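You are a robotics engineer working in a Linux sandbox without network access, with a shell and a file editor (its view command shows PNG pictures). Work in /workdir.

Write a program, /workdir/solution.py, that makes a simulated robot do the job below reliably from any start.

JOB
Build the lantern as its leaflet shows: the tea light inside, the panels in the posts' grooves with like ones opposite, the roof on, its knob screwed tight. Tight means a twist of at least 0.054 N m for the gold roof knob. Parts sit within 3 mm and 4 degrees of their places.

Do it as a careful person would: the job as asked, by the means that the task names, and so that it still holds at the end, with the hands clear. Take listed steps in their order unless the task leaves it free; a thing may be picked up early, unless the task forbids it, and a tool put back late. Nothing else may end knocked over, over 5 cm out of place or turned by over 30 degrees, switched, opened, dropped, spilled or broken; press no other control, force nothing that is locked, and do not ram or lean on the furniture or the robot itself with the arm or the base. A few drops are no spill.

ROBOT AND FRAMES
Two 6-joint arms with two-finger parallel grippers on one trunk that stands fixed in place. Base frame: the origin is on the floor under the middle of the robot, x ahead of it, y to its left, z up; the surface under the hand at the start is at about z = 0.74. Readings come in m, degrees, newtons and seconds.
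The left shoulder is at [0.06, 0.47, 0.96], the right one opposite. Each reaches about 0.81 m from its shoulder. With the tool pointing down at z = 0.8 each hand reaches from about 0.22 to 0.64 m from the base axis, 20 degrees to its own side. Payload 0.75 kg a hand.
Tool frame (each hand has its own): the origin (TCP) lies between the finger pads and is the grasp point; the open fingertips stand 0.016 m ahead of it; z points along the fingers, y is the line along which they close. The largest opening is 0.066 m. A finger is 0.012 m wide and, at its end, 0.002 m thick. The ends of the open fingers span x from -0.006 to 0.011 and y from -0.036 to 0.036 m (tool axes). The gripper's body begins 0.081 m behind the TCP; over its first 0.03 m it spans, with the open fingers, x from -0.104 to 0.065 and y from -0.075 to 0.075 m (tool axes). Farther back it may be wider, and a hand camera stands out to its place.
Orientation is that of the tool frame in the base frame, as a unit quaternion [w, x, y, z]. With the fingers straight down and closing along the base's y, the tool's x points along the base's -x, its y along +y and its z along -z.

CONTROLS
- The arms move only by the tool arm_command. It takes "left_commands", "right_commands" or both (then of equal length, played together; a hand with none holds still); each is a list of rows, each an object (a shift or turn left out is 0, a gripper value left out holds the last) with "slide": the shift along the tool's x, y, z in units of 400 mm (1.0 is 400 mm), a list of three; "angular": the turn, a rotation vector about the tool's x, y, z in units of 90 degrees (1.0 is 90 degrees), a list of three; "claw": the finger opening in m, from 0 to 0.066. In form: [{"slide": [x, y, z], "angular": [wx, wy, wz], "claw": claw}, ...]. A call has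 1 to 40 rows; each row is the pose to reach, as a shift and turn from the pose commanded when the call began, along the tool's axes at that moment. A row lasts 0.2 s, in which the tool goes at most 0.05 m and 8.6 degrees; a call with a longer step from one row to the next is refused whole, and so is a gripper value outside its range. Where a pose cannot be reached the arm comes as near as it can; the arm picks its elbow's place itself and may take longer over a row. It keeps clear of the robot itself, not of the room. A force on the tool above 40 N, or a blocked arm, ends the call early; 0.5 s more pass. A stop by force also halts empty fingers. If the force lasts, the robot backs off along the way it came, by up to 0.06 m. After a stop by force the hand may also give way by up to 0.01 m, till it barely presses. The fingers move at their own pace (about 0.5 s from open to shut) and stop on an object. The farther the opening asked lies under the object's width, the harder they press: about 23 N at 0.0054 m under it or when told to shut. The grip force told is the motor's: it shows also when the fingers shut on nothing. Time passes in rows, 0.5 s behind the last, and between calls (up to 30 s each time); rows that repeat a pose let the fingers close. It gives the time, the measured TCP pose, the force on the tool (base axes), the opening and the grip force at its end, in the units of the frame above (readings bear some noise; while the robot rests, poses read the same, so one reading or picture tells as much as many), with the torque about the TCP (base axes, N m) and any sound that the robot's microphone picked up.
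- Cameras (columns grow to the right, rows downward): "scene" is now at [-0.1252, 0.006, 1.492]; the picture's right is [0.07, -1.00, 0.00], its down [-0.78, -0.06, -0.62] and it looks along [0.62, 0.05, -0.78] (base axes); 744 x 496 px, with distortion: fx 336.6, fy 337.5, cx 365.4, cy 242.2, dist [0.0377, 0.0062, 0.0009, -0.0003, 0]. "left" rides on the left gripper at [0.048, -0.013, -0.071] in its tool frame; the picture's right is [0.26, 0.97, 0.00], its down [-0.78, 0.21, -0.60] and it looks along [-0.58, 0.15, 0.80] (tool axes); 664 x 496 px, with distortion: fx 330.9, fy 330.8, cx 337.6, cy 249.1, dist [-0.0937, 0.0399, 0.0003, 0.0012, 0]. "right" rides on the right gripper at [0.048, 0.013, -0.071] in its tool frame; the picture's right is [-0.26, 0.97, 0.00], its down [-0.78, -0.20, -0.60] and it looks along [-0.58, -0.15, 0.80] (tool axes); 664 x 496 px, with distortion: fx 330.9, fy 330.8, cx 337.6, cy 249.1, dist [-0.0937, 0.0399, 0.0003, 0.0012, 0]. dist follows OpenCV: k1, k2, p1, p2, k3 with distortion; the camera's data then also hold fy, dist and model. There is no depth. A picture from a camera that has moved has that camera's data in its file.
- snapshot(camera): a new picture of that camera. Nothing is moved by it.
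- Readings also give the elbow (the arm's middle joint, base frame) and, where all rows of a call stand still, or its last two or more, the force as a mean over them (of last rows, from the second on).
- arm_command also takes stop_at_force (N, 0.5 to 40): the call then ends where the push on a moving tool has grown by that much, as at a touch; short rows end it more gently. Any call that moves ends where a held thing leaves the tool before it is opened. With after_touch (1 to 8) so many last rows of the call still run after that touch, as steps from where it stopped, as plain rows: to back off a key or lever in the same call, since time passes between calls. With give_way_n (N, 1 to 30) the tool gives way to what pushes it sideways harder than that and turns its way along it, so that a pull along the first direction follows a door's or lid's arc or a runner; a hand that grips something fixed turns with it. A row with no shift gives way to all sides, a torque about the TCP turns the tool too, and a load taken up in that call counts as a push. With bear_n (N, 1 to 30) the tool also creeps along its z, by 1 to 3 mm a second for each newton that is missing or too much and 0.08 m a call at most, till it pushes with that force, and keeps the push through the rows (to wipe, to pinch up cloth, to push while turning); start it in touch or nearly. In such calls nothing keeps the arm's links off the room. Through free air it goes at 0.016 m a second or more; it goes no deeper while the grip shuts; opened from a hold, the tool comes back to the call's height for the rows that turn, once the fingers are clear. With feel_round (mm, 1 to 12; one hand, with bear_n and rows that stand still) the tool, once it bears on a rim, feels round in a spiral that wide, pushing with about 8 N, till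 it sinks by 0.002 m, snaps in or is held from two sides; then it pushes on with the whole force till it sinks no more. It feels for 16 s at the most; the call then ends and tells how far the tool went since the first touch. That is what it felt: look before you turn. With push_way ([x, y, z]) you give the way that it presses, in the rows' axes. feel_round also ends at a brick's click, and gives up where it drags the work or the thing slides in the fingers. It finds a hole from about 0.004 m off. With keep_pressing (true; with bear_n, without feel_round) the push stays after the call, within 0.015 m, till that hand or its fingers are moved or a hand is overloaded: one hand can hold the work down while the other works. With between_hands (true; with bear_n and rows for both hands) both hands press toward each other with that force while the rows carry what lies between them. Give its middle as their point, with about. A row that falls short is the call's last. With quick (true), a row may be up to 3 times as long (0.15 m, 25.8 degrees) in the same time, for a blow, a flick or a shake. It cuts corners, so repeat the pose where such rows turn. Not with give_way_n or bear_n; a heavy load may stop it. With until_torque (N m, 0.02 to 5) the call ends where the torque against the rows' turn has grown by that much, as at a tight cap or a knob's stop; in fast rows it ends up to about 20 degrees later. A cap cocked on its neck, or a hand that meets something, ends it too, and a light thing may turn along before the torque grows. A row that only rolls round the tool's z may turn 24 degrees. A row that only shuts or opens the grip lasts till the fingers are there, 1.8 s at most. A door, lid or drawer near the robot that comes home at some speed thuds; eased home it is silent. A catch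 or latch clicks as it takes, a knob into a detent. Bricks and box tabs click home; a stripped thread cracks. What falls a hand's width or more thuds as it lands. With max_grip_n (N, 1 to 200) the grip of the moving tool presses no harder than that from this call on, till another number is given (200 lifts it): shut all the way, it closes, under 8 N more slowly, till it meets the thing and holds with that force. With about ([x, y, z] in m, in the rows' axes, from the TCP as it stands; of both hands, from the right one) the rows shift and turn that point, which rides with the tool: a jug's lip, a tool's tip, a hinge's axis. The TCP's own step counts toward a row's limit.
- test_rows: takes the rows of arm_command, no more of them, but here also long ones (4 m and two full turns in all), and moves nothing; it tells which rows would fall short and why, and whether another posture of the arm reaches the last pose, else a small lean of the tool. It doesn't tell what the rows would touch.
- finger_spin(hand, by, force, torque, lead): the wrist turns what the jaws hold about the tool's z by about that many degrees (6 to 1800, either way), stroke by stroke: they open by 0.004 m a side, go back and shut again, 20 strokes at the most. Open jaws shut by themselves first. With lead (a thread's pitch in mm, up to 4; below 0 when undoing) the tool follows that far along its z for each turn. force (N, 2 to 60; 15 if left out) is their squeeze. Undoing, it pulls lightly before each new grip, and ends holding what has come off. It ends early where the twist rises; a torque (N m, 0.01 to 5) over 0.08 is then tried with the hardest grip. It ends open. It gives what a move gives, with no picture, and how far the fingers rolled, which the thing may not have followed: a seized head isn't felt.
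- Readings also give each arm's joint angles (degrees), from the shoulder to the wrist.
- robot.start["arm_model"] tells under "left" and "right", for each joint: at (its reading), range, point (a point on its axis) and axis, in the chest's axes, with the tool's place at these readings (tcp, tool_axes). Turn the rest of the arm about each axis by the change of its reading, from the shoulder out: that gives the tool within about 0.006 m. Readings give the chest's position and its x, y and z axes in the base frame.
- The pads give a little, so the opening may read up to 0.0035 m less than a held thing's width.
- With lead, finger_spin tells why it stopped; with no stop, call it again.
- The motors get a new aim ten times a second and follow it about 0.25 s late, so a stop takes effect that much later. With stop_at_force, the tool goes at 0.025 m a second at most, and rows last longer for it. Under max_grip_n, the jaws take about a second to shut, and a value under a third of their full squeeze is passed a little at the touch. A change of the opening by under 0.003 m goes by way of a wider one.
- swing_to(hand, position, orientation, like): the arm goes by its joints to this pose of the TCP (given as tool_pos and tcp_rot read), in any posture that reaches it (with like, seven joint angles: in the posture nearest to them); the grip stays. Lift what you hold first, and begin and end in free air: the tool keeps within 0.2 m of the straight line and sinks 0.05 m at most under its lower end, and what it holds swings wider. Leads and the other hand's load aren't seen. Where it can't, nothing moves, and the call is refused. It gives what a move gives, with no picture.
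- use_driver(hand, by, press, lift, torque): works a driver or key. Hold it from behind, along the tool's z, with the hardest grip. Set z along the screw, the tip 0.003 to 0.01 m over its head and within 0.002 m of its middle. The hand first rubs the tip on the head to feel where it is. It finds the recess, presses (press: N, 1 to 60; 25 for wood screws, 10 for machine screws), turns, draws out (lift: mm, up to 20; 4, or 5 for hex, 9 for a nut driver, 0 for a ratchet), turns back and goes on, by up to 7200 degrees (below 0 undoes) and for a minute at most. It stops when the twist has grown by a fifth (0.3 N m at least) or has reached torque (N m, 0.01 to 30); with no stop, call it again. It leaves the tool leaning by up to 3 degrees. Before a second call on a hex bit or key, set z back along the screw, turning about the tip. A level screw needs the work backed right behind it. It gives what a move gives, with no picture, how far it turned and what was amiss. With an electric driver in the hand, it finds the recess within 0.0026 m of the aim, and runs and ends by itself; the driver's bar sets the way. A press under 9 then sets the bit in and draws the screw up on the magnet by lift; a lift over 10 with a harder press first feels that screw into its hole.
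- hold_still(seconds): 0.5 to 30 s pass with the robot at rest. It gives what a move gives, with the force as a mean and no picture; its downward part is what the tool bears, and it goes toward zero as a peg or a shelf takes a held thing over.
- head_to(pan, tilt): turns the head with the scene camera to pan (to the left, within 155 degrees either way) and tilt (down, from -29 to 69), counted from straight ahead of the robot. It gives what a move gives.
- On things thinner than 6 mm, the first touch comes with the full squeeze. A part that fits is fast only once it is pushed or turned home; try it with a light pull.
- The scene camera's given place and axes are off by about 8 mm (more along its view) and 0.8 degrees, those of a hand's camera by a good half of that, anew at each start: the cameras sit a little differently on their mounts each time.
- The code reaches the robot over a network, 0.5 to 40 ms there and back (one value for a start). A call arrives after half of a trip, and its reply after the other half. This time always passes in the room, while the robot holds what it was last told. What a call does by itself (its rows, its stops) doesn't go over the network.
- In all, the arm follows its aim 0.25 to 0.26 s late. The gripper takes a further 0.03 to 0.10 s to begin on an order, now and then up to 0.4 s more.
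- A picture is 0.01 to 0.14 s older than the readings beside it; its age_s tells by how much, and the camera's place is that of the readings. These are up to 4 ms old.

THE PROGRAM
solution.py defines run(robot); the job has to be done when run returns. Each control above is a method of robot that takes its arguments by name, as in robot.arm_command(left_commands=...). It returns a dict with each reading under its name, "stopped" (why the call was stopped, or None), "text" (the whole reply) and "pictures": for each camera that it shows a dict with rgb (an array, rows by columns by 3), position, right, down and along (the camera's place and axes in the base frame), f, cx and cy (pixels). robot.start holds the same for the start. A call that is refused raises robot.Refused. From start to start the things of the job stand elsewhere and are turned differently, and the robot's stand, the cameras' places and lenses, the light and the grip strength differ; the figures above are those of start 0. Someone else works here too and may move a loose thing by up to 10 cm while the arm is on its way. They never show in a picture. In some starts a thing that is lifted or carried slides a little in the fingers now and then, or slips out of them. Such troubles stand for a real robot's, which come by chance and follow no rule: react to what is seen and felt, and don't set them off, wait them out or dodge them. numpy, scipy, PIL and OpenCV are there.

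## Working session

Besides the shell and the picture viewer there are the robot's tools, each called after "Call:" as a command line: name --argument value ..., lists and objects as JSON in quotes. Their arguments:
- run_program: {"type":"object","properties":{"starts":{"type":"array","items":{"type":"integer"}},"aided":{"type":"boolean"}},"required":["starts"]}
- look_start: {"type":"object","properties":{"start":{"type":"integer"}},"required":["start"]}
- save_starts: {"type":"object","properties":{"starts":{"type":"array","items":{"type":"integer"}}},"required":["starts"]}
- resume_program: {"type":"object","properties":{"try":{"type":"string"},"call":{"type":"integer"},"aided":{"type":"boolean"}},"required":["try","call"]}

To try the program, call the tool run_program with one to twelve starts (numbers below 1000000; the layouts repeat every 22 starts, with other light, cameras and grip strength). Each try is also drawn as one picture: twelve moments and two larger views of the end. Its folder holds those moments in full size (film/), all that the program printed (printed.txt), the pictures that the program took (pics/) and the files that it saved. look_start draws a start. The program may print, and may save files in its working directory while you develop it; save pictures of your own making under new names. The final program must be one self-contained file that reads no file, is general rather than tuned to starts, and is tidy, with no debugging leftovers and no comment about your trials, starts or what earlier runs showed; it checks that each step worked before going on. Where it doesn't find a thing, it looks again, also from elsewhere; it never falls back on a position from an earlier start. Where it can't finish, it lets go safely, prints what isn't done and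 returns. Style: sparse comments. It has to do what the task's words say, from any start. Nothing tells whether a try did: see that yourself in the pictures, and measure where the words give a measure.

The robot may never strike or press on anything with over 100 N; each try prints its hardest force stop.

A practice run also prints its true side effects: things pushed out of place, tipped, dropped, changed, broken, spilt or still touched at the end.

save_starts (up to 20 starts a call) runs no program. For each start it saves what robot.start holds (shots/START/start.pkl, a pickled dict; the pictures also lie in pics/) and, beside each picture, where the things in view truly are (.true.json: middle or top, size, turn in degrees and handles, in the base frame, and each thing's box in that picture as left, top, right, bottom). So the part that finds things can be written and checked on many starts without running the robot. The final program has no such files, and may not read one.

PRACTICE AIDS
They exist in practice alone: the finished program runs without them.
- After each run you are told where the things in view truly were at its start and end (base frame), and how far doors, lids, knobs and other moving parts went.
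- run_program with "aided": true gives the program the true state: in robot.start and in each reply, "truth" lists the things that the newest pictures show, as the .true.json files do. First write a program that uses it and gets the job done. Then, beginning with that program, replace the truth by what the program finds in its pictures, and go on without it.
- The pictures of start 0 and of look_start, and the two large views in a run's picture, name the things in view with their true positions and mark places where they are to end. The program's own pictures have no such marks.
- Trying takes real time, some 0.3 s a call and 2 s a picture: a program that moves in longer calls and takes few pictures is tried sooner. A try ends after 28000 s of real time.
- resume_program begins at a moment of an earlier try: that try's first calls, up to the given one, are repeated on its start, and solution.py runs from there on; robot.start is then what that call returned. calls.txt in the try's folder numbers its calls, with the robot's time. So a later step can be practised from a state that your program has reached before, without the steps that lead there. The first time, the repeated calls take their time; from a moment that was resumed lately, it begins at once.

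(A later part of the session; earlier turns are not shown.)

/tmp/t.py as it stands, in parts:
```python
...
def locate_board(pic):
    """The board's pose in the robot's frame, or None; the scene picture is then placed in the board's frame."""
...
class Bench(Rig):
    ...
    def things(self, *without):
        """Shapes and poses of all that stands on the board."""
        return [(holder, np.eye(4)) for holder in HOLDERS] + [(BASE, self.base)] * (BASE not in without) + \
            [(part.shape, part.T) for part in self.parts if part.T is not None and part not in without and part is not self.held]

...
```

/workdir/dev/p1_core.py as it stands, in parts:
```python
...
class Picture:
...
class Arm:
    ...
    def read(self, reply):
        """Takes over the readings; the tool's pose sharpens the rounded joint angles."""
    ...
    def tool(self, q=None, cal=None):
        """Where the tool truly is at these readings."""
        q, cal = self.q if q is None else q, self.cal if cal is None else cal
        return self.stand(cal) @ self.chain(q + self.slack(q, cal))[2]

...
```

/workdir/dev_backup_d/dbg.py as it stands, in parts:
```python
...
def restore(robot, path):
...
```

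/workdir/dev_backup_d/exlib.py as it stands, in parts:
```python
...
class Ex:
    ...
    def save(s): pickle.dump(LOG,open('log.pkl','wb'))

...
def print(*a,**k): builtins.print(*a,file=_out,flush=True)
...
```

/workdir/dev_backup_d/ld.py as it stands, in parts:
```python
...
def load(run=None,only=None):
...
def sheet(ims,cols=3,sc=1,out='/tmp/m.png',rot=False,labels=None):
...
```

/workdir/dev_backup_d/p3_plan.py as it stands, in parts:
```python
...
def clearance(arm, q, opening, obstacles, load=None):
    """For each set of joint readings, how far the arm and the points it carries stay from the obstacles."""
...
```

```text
truly, at the start (base frame, m): battery tea light middle [0.607, 0.207, 0.771], turned 91.0 degrees; grooved corner post middle [0.36, -0.175, 0.809], turned 0.0 degrees; grooved corner post middle [0.36, -0.225, 0.809], turned 0.0 degrees; grooved corner post middle [0.36, -0.275, 0.809], turned 90.0 degrees; grooved corner post middle [0.36, -0.325, 0.809], turned -90.0 degrees; white snowflake panel middle [0.549, 0.12, 0.8], turned -90.0 degrees; red star panel middle [0.509, -0.3, 0.8], turned -90.0 degrees; white snowflake panel middle [0.549, -0.18, 0.8], turned -90.0 degrees; red star panel middle [0.509, 0.24, 0.8], turned -90.0 degrees; lantern roof middle [0.378, 0.288, 0.781], turned -132.0 degrees; gold roof knob middle [0.372, 0.123, 0.767], turned -35.0 degrees; blue project board middle [0.45, -0.03, 0.754], turned -90.0 degrees; lantern base middle [0.49, -0.03, 0.761], turned -90.0 degrees; red mailer front wall middle [0.324, 0.66, 0.741], turned to 0.0 degrees (shut 90.0, open 0.0); red mailer middle [0.41, 0.66, 0.741], turned -90.0 degrees; red mailer left front ear middle [0.325, 0.775, 0.741], turned to -0.0 degrees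 (shut 90.0, open 0.0)
truly, at the end (base frame, m): grooved corner post middle [0.439, -0.088, 0.813], turned 179.0 degrees; grooved corner post middle [0.439, -0.003, 0.813], turned 89.0 degrees; grooved corner post middle [0.523, -0.004, 0.813], turned -1.0 degrees; white snowflake panel middle [0.439, -0.046, 0.818], turned -91.0 degrees; red star panel middle [0.481, -0.004, 0.818], turned 179.0 degrees; lantern roof middle [0.481, -0.046, 0.892], turned -180.0 degrees; gold roof knob middle [0.481, -0.046, 0.93], turned -155.0 degrees; red mailer right front ear middle [0.325, 0.545, 0.741], turned to -0.0 degrees (shut 90.0, open 0.0); red mailer front wall middle [0.324, 0.66, 0.741], turned to 0.0 degrees (shut 90.0, open 0.0); red mailer right outer wall middle [0.41, 0.537, 0.741], turned to -0.0 degrees (shut 90.0, open 0.0); red mailer right wall top middle [0.41, 0.504, 0.741], turned to 0.0 degrees (shut 90.0, open 0.0); red mailer right inner wall middle [0.41, 0.472, 0.741], turned to 0.0 degrees (shut 90.0, open 0.0); red mailer middle [0.41, 0.66, 0.741], turned -90.0 degrees; red mailer right back ear middle [0.495, 0.545, 0.741], turned to 0.0 degrees (shut 90.0, open 0.0); red mailer left front ear middle [0.325, 0.775, 0.741], turned to -0.0 degrees (shut 90.0, open 0.0); red mailer back wall middle [0.496, 0.66, 0.741], turned to -0.0 degrees (shut 90.0, open 0.0)
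truly, parts that move: red mailer front wall turns from 90 (shut) to 0 (open) degrees: 0 at the start, 0 to 0 on the way, 0 at the end; red mailer left front ear turns from 90 (shut) to 0 (open) degrees: -0 at the start, -0 to -0 on the way, -0 at the end; red mailer right front ear turns from 90 (shut) to 0 (open) degrees: -0 at the start, -0 to -0 on the way, -0 at the end; red mailer right outer wall turns from 90 (shut) to 0 (open) degrees: -0 at the start, -0 to -0 on the way, -0 at the end; red mailer right wall top turns from 90 (shut) to 0 (open) degrees: 0 at the start, 0 to 0 on the way, 0 at the end; red mailer right inner wall turns from 90 (shut) to 0 (open) degrees: 0 at the start, 0 to 0 on the way, 0 at the end; red mailer right back ear turns from 90 (shut) to 0 (open) degrees: 0 at the start, 0 to 0 on the way, 0 at the end; red mailer back wall turns from 90 (shut) to 0 (open) degrees: -0 at the start, -0 to -0 on the way, -0 at the end
The lantern is built.

start 267: the program ran to its end; ended at 693 s after 487 calls; force stops 0; side effects: none; picture: runs/052_start267/film.png
truly, at the start (base frame, m): battery tea light middle [0.31, 0.047, 0.771], turned -52.0 degrees; grooved corner post middle [0.36, -0.175, 0.809], turned 0.0 degrees; grooved corner post middle [0.36, -0.225, 0.809], turned 0.0 degrees; grooved corner post middle [0.36, -0.275, 0.809], turned 90.0 degrees; grooved corner post middle [0.36, -0.325, 0.809], turned -90.0 degrees; white snowflake panel middle [0.549, 0.12, 0.8], turned -90.0 degrees; red star panel middle [0.509, -0.3, 0.8], turned -90.0 degrees; white snowflake panel middle [0.549, -0.18, 0.8], turned -90.0 degrees; red star panel middle [0.509, 0.24, 0.8], turned -90.0 degrees; lantern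 roof middle [0.404, 0.248, 0.781], turned 79.0 degrees; gold roof knob middle [0.614, -0.083, 0.767], turned -60.0 degrees; blue project board middle [0.45, -0.03, 0.754], turned -90.0 degrees; lantern base middle [0.49, -0.03, 0.761], turned -90.0 degrees; lantern leaflet middle [0.775, -0.012, 0.873], turned -93.0 degrees
truly, at the end (base frame, m): grooved corner post middle [0.438, -0.098, 0.813], turned -179.0 degrees; grooved corner post middle [0.438, -0.014, 0.813], turned 91.0 degrees; grooved corner post middle [0.522, -0.014, 0.813], turned 1.0 degrees; white snowflake panel middle [0.438, -0.056, 0.818], turned -90.0 degrees; red star panel middle [0.481, -0.013, 0.818], turned -180.0 degrees; lantern roof middle [0.48, -0.056, 0.892], turned 1.0 degrees; gold roof knob middle [0.48, -0.056, 0.93], turned 150.0 degrees; red mailer right front ear middle [0.325, 0.545, 0.741], turned to -0.0 degrees (shut 90.0, open 0.0); red mailer front wall middle [0.324, 0.66, 0.741], turned to 0.0 degrees (shut 90.0, open 0.0); red mailer right outer wall middle [0.41, 0.537, 0.741], turned to -0.0 degrees (shut 90.0, open 0.0); red mailer right wall top middle [0.41, 0.504, 0.741], turned to 0.0 degrees (shut 90.0, open 0.0); red mailer right inner wall middle [0.41, 0.472, 0.741], turned to 0.0 degrees (shut 90.0, open 0.0); red mailer middle [0.41, 0.66, 0.741], turned -90.0 degrees; red mailer right back ear middle [0.494, 0.545, 0.741], turned to 0.0 degrees (shut 90.0, open 0.0); red mailer left front ear middle [0.325, 0.775, 0.741], turned to -0.0 degrees (shut 90.0, open 0.0); red mailer back wall middle [0.496, 0.66, 0.741], turned to -0.0 degrees (shut 90.0, open 0.0)
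truly, parts that move: red mailer right front ear turns from 90 (shut) to 0 (open) degrees: -0 at the start, -0 to -0 on the way, -0 at the end; red mailer front wall turns from 90 (shut) to 0 (open) degrees: 0 at the start, 0 to 0 on the way, 0 at the end; red mailer right outer wall turns from 90 (shut) to 0 (open) degrees: -0 at the start, -0 to -0 on the way, -0 at the end; red mailer right wall top turns from 90 (shut) to 0 (open) degrees: 0 at the start, 0 to 0 on the way, 0 at the end; red mailer right inner wall turns from 90 (shut) to 0 (open) degrees: 0 at the start, 0 to 0 on the way, 0 at the end; red mailer right back ear turns from 90 (shut) to 0 (open) degrees: 0 at the start, 0 to 0 on the way, 0 at the end; red mailer left front ear turns from 90 (shut) to 0 (open) degrees: -0 at the start, -0 to -0 on the way, -0 at the end; red mailer back wall turns from 90 (shut) to 0 (open) degrees: -0 at the start, -0 to -0 on the way, -0 at the end
The lantern is built.
```

```bash
cd /workdir; cat > dev/endviews.py <<'E'
import glob,sys,json,numpy as np
from PIL import Image, ImageDraw
runs=sorted(glob.glob(f'/workdir/runs/{sys.argv[1]}_start*'))
W,H=264,264; cols=6
m=Image.new('RGB',(W*cols,H*((2*len(runs)+cols-1)//cols)))
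for i,r in enumerate(runs):
    fs=sorted(glob.glob(r+'/pics/*_right.png'))
    z=[json.load(open(f[:-4]+'.json')) for f in fs]
    wide=[f for f,d in zip(fs[:-2],z) if d['position'][2]>1.035 and abs(d['position'][1]-z[-5]['position'][1])>0.06 and int(f.split('/')[-1][:3])<int(fs[-8].split('/')[-1][:3])]
    for j,f in enumerate((wide[-1],fs[-1])):
        im=Image.open(f).convert('RGB').crop((170,0,500,330)).rotate(180).resize((W,H))
        ImageDraw.Draw(im).text((4,4),r[-3:]+' '+f.split('/')[-1][:3],fill=(255,255,0)); k=2*i+j; m.paste(im,(k%cols*W,k//cols*H))
m.save('/tmp/m.png')
E
python3 dev/endviews.py 052; ls runs/052_start263/pics | grep "scene.png"
```

```text
000_scene.png
004_scene.png
084_scene.png
107_scene.png
673_scene.png
692_scene.png
```

View /tmp/m.png

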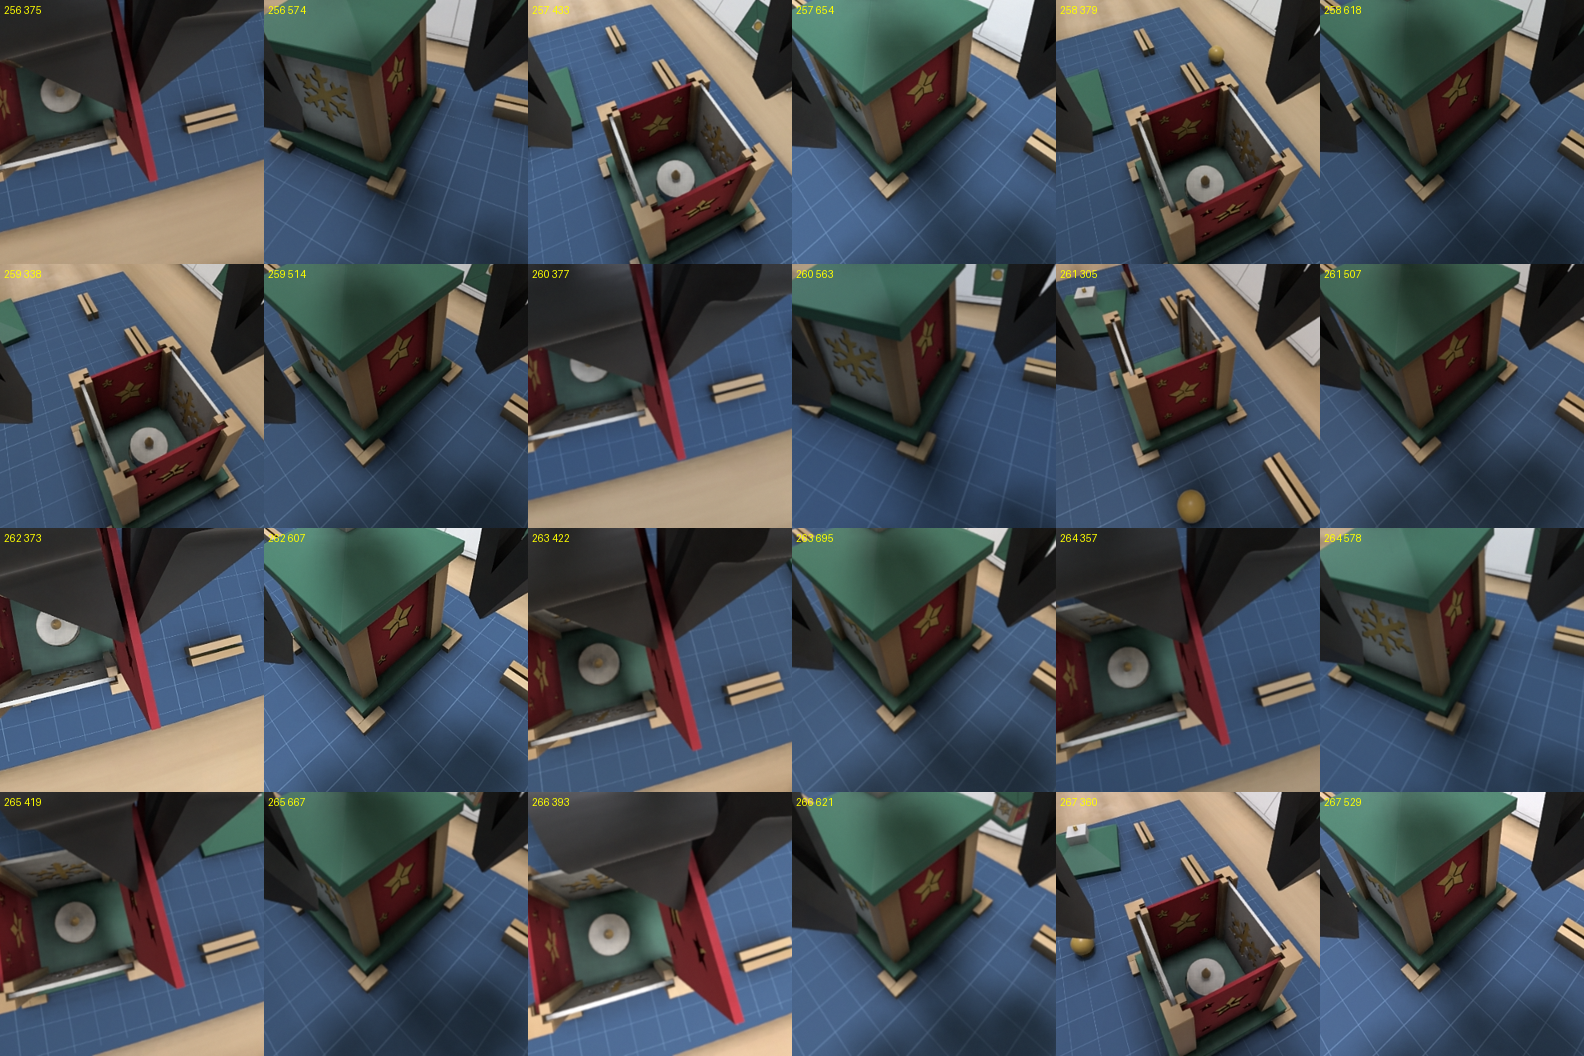

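View /workdir/runs/052_start263/film.png

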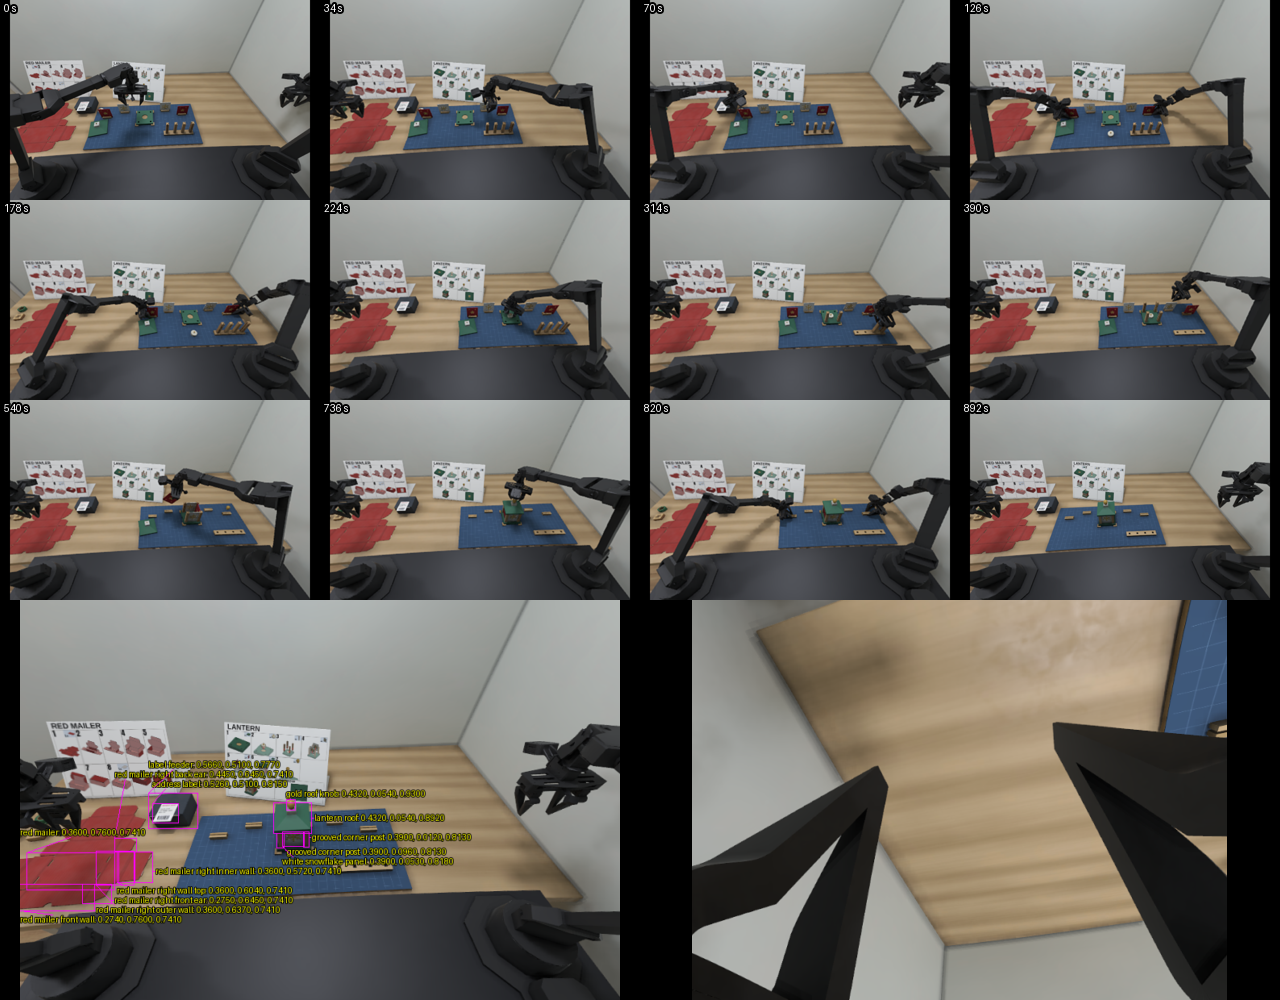

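```bash
cd /workdir/dev; sed -n '/^def plan_view/,/^def /p' p3_plan.py; sed -n '/^def plan_path/,$p' p3_plan.py; grep -n "def tightness" -A5 p3_plan.py; cat > t263.py <<'E'
exec(open('ld.py').read().split("if __name__")[0])
import json,glob
def pic(f):
    d=json.load(open(f[:-4]+'.json')); d['rgb']=cv2.imread(f)[...,::-1].copy(); return Picture(d)
for f in sorted(glob.glob('/workdir/runs/052_start263/pics/*_scene.png')):
    b=locate_board(pic(f)); print(f[-13:],(b[:3,3]*1e3).round(1))
fs=[f for f in sorted(glob.glob('/workdir/runs/052_start263/pics/*.png')) if 60<int(f.split('/')[-1][:3])<110]
print([f.split('/')[-1] for f in fs]); sheet([pic(f) for f in fs],3,0.7,labels=[f.split('/')[-1] for f in fs])
class R: start={}; Refused=Exception
for s in (245,246,248,252):
    run=f'/workdir/runs/051_start{s}/'
    b=restore(R,run+'state_back.pkl'); n=max(int(f[-7:-4]) for f in glob.glob(run+'pic[0-9]*.pkl')); p=load(f'051_start{s}',[n])[n]
    print(s,p.name,'clearance',clearance(b.right,p.q[None],0.066,b.things())*1e3, p.tool[:3,3]*1e3)
E
python3 t263.py | grep -v ^board; sed -n 44,72p ../runs/052_start263/calls.txt | tr '\n' ';'
```

```text
def plan_view(arm, point, distances, obstacles, screens, side=None):
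    """Joint readings from which the hand's camera sees this point, if wanted along a given compass direction."""
    mount = arm.mount()
    sight = mount[:3, :3] @ unit(np.array([0, -0.25, 1]))
    axes = np.array([hand_axes(yaw, lean) for yaw in range(0, 360, 20) for lean in range(-40, 41, 10)])
    T = np.tile(np.eye(4), (len(distances), len(axes), 1, 1))
    T[..., :3, :3] = axes
    eyes = point - np.array(distances)[:, None, None] * (axes @ sight)
    T[..., :3, 3] = eyes - axes @ mount[:3, 3]
    q, room = arm.solve(T)
    way = axes @ sight
    wanted = -UP if side is None else unit(np.r_[about(2, side)[:2, 0], -1.6])
    costs = 6 * (1 - way @ wanted) + 0.15 * strain(q, room) + np.abs(q - arm.q).max(-1) / 250 + 0.3 * np.arange(len(distances))[:, None]
    costs[room < 2] = np.inf
    probes = point + box((0.024, 0.024, 0.012))

    def hindrance(i, k):
        hidden = np.zeros(len(probes), bool)
        for shape, at in screens:
            hidden |= shape.hides(at, probes, eyes[i, k])
        return 4 * hidden.mean() + tightness(clearance(arm, q[i, k], arm.width, obstacles)[0] - 0.015, 0.02)

    index, _ = cheapest(costs, hindrance)
    if index is None:
        raise Trouble("no place to look from")
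    return q[index]
def plan_path(arm, goal, opening, obstacles, load=None):
    """Joint readings that lead up from where the arm is, across and down to the goal, clear of the obstacles."""
    heights = np.arange(17) * 0.0125
    up, down = (arm.solve(raised(arm.tool(q), heights))[0] for q in (arm.q, goal))
    for column, q in ((up, arm.q), (down, goal)):
        column[:, 5] = np.clip(q[5] + wrap(column[:, 5] - q[5]), *LIMITS[5])
        column[:, 4] = np.maximum(column[:, 4], 8)
    up_room, down_room = (clearance(arm, column, opening, obstacles, load) for column in (up, down))

    def usable(room):
        return [k for k in (0, 2, 4, 7, 10, 13, 16) if room[:k + 1].min() > min(room[0], 0.004) - 0.003]

    best = (-np.inf, None)
    for i, k, hump in sorted(itertools.product(usable(up_room), usable(down_room), (0, 8, 18, 30)),
                             key=lambda c: c[0] + c[1] + 0.8 * c[2]):
        ends = min(up_room[i], down_room[k])
        if ends <= best[0]:
            continue
        across = between(arm, up[i], down[k])
        across[:, 1] -= hump * np.abs(np.sin(np.pi * np.arange(1, len(across) + 1) / len(across))) ** 0.6
        room = min(ends, clearance(arm, across, opening, obstacles, load).min())
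        if room > best[0]:
            best = room, np.vstack([up[1:i + 1][::-2][::-1], across[::-2][::-1], down[:k][::2][::-1]])
        if room > 0.018:
            break
    if best[0] < 0.004:
        raise Trouble("no free way for the arm")
    return best[1]


def plan_view(arm, point, distances, obstacles, screens, side=None):
    """Joint readings from which the hand's camera sees this point, if wanted along a given compass direction."""
    mount = arm.mount()
    sight = mount[:3, :3] @ unit(np.array([0, -0.25, 1]))
    axes = np.array([hand_axes(yaw, lean) for yaw in range(0, 360, 20) for lean in range(-40, 41, 10)])
    T = np.tile(np.eye(4), (len(distances), len(axes), 1, 1))
    T[..., :3, :3] = axes
    eyes = point - np.array(distances)[:, None, None] * (axes @ sight)
    T[..., :3, 3] = eyes - axes @ mount[:3, 3]
    q, room = arm.solve(T)
    way = axes @ sight
    wanted = -UP if side is None else unit(np.r_[about(2, side)[:2, 0], -1.6])
    costs = 6 * (1 - way @ wanted) + 0.15 * strain(q, room) + np.abs(q - arm.q).max(-1) / 250 + 0.3 * np.arange(len(distances))[:, None]
    costs[room < 2] = np.inf
    probes = point + box((0.024, 0.024, 0.012))

    def hindrance(i, k):
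        hidden = np.zeros(len(probes), bool)
        for shape, at in screens:
            hidden |= shape.hides(at, probes, eyes[i, k])
        return 4 * hidden.mean() + tightness(clearance(arm, q[i, k], arm.width, obstacles)[0] - 0.015, 0.02)

    index, _ = cheapest(costs, hindrance)
    if index is None:
        raise Trouble("no place to look from")
    return q[index]
127:def tightness(room, wanted=0.008):
128-    return np.inf if room < 0.0012 else 3 * max(1 - room / wanted, 0) ** 2
129-
130-
131-def plan_move(arm, part, goals, obstacles, rise, options=None, care=1.0):
132-    """The cost, grip and goal with which this arm best takes the part up and lowers it from rise above a goal."""
000_scene.png [379.1  59.2 752. ]
004_scene.png [379.2  59.2 752. ]
084_scene.png [ 370.6 -192.9  752. ]
107_scene.png [ 368.4 -260.4  752. ]
673_scene.png [368.6  24.2 752. ]
692_scene.png [371.   42.7 752. ]
['061_left.png', '063_right.png', '084_scene.png', '087_right.png', '090_right.png', '092_left.png', '107_scene.png']
245 right clearance [36.76] [-10.09 -95.72 168.61]
246 right clearance [50.] [-56.11 -88.09 148.54]
248 right clearance [31.29] [-48.62 -69.59 146.66]
252 right clearance [38.72] [-52.72 -76.42 143.07]
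44 94.4 s arm_command;45 95.8 s arm_command;46 95.8 s snapshot;47 111.5 s arm_command;48 111.5 s snapshot;49 115.9 s arm_command;50 115.9 s snapshot;51 117.3 s arm_command;52 118.3 s arm_command;53 119.6 s arm_command;54 120.6 s arm_command;55 121.5 s arm_command;56 122.7 s arm_command;57 125.6 s arm_command;58 128.6 s arm_command;59 131.5 s arm_command;60 134.5 s arm_command;61 137.4 s arm_command;62 140.4 s arm_command;63 141.7 s arm_command;64 142.7 s arm_command;65 144.8 s arm_command;66 147.0 s arm_command;67 147.0 s snapshot;68 151.3 s arm_command;69 154.7 s arm_command;70 154.7 s snapshot;71 159.2 s arm_command;72 159.3 s snapshot;
```

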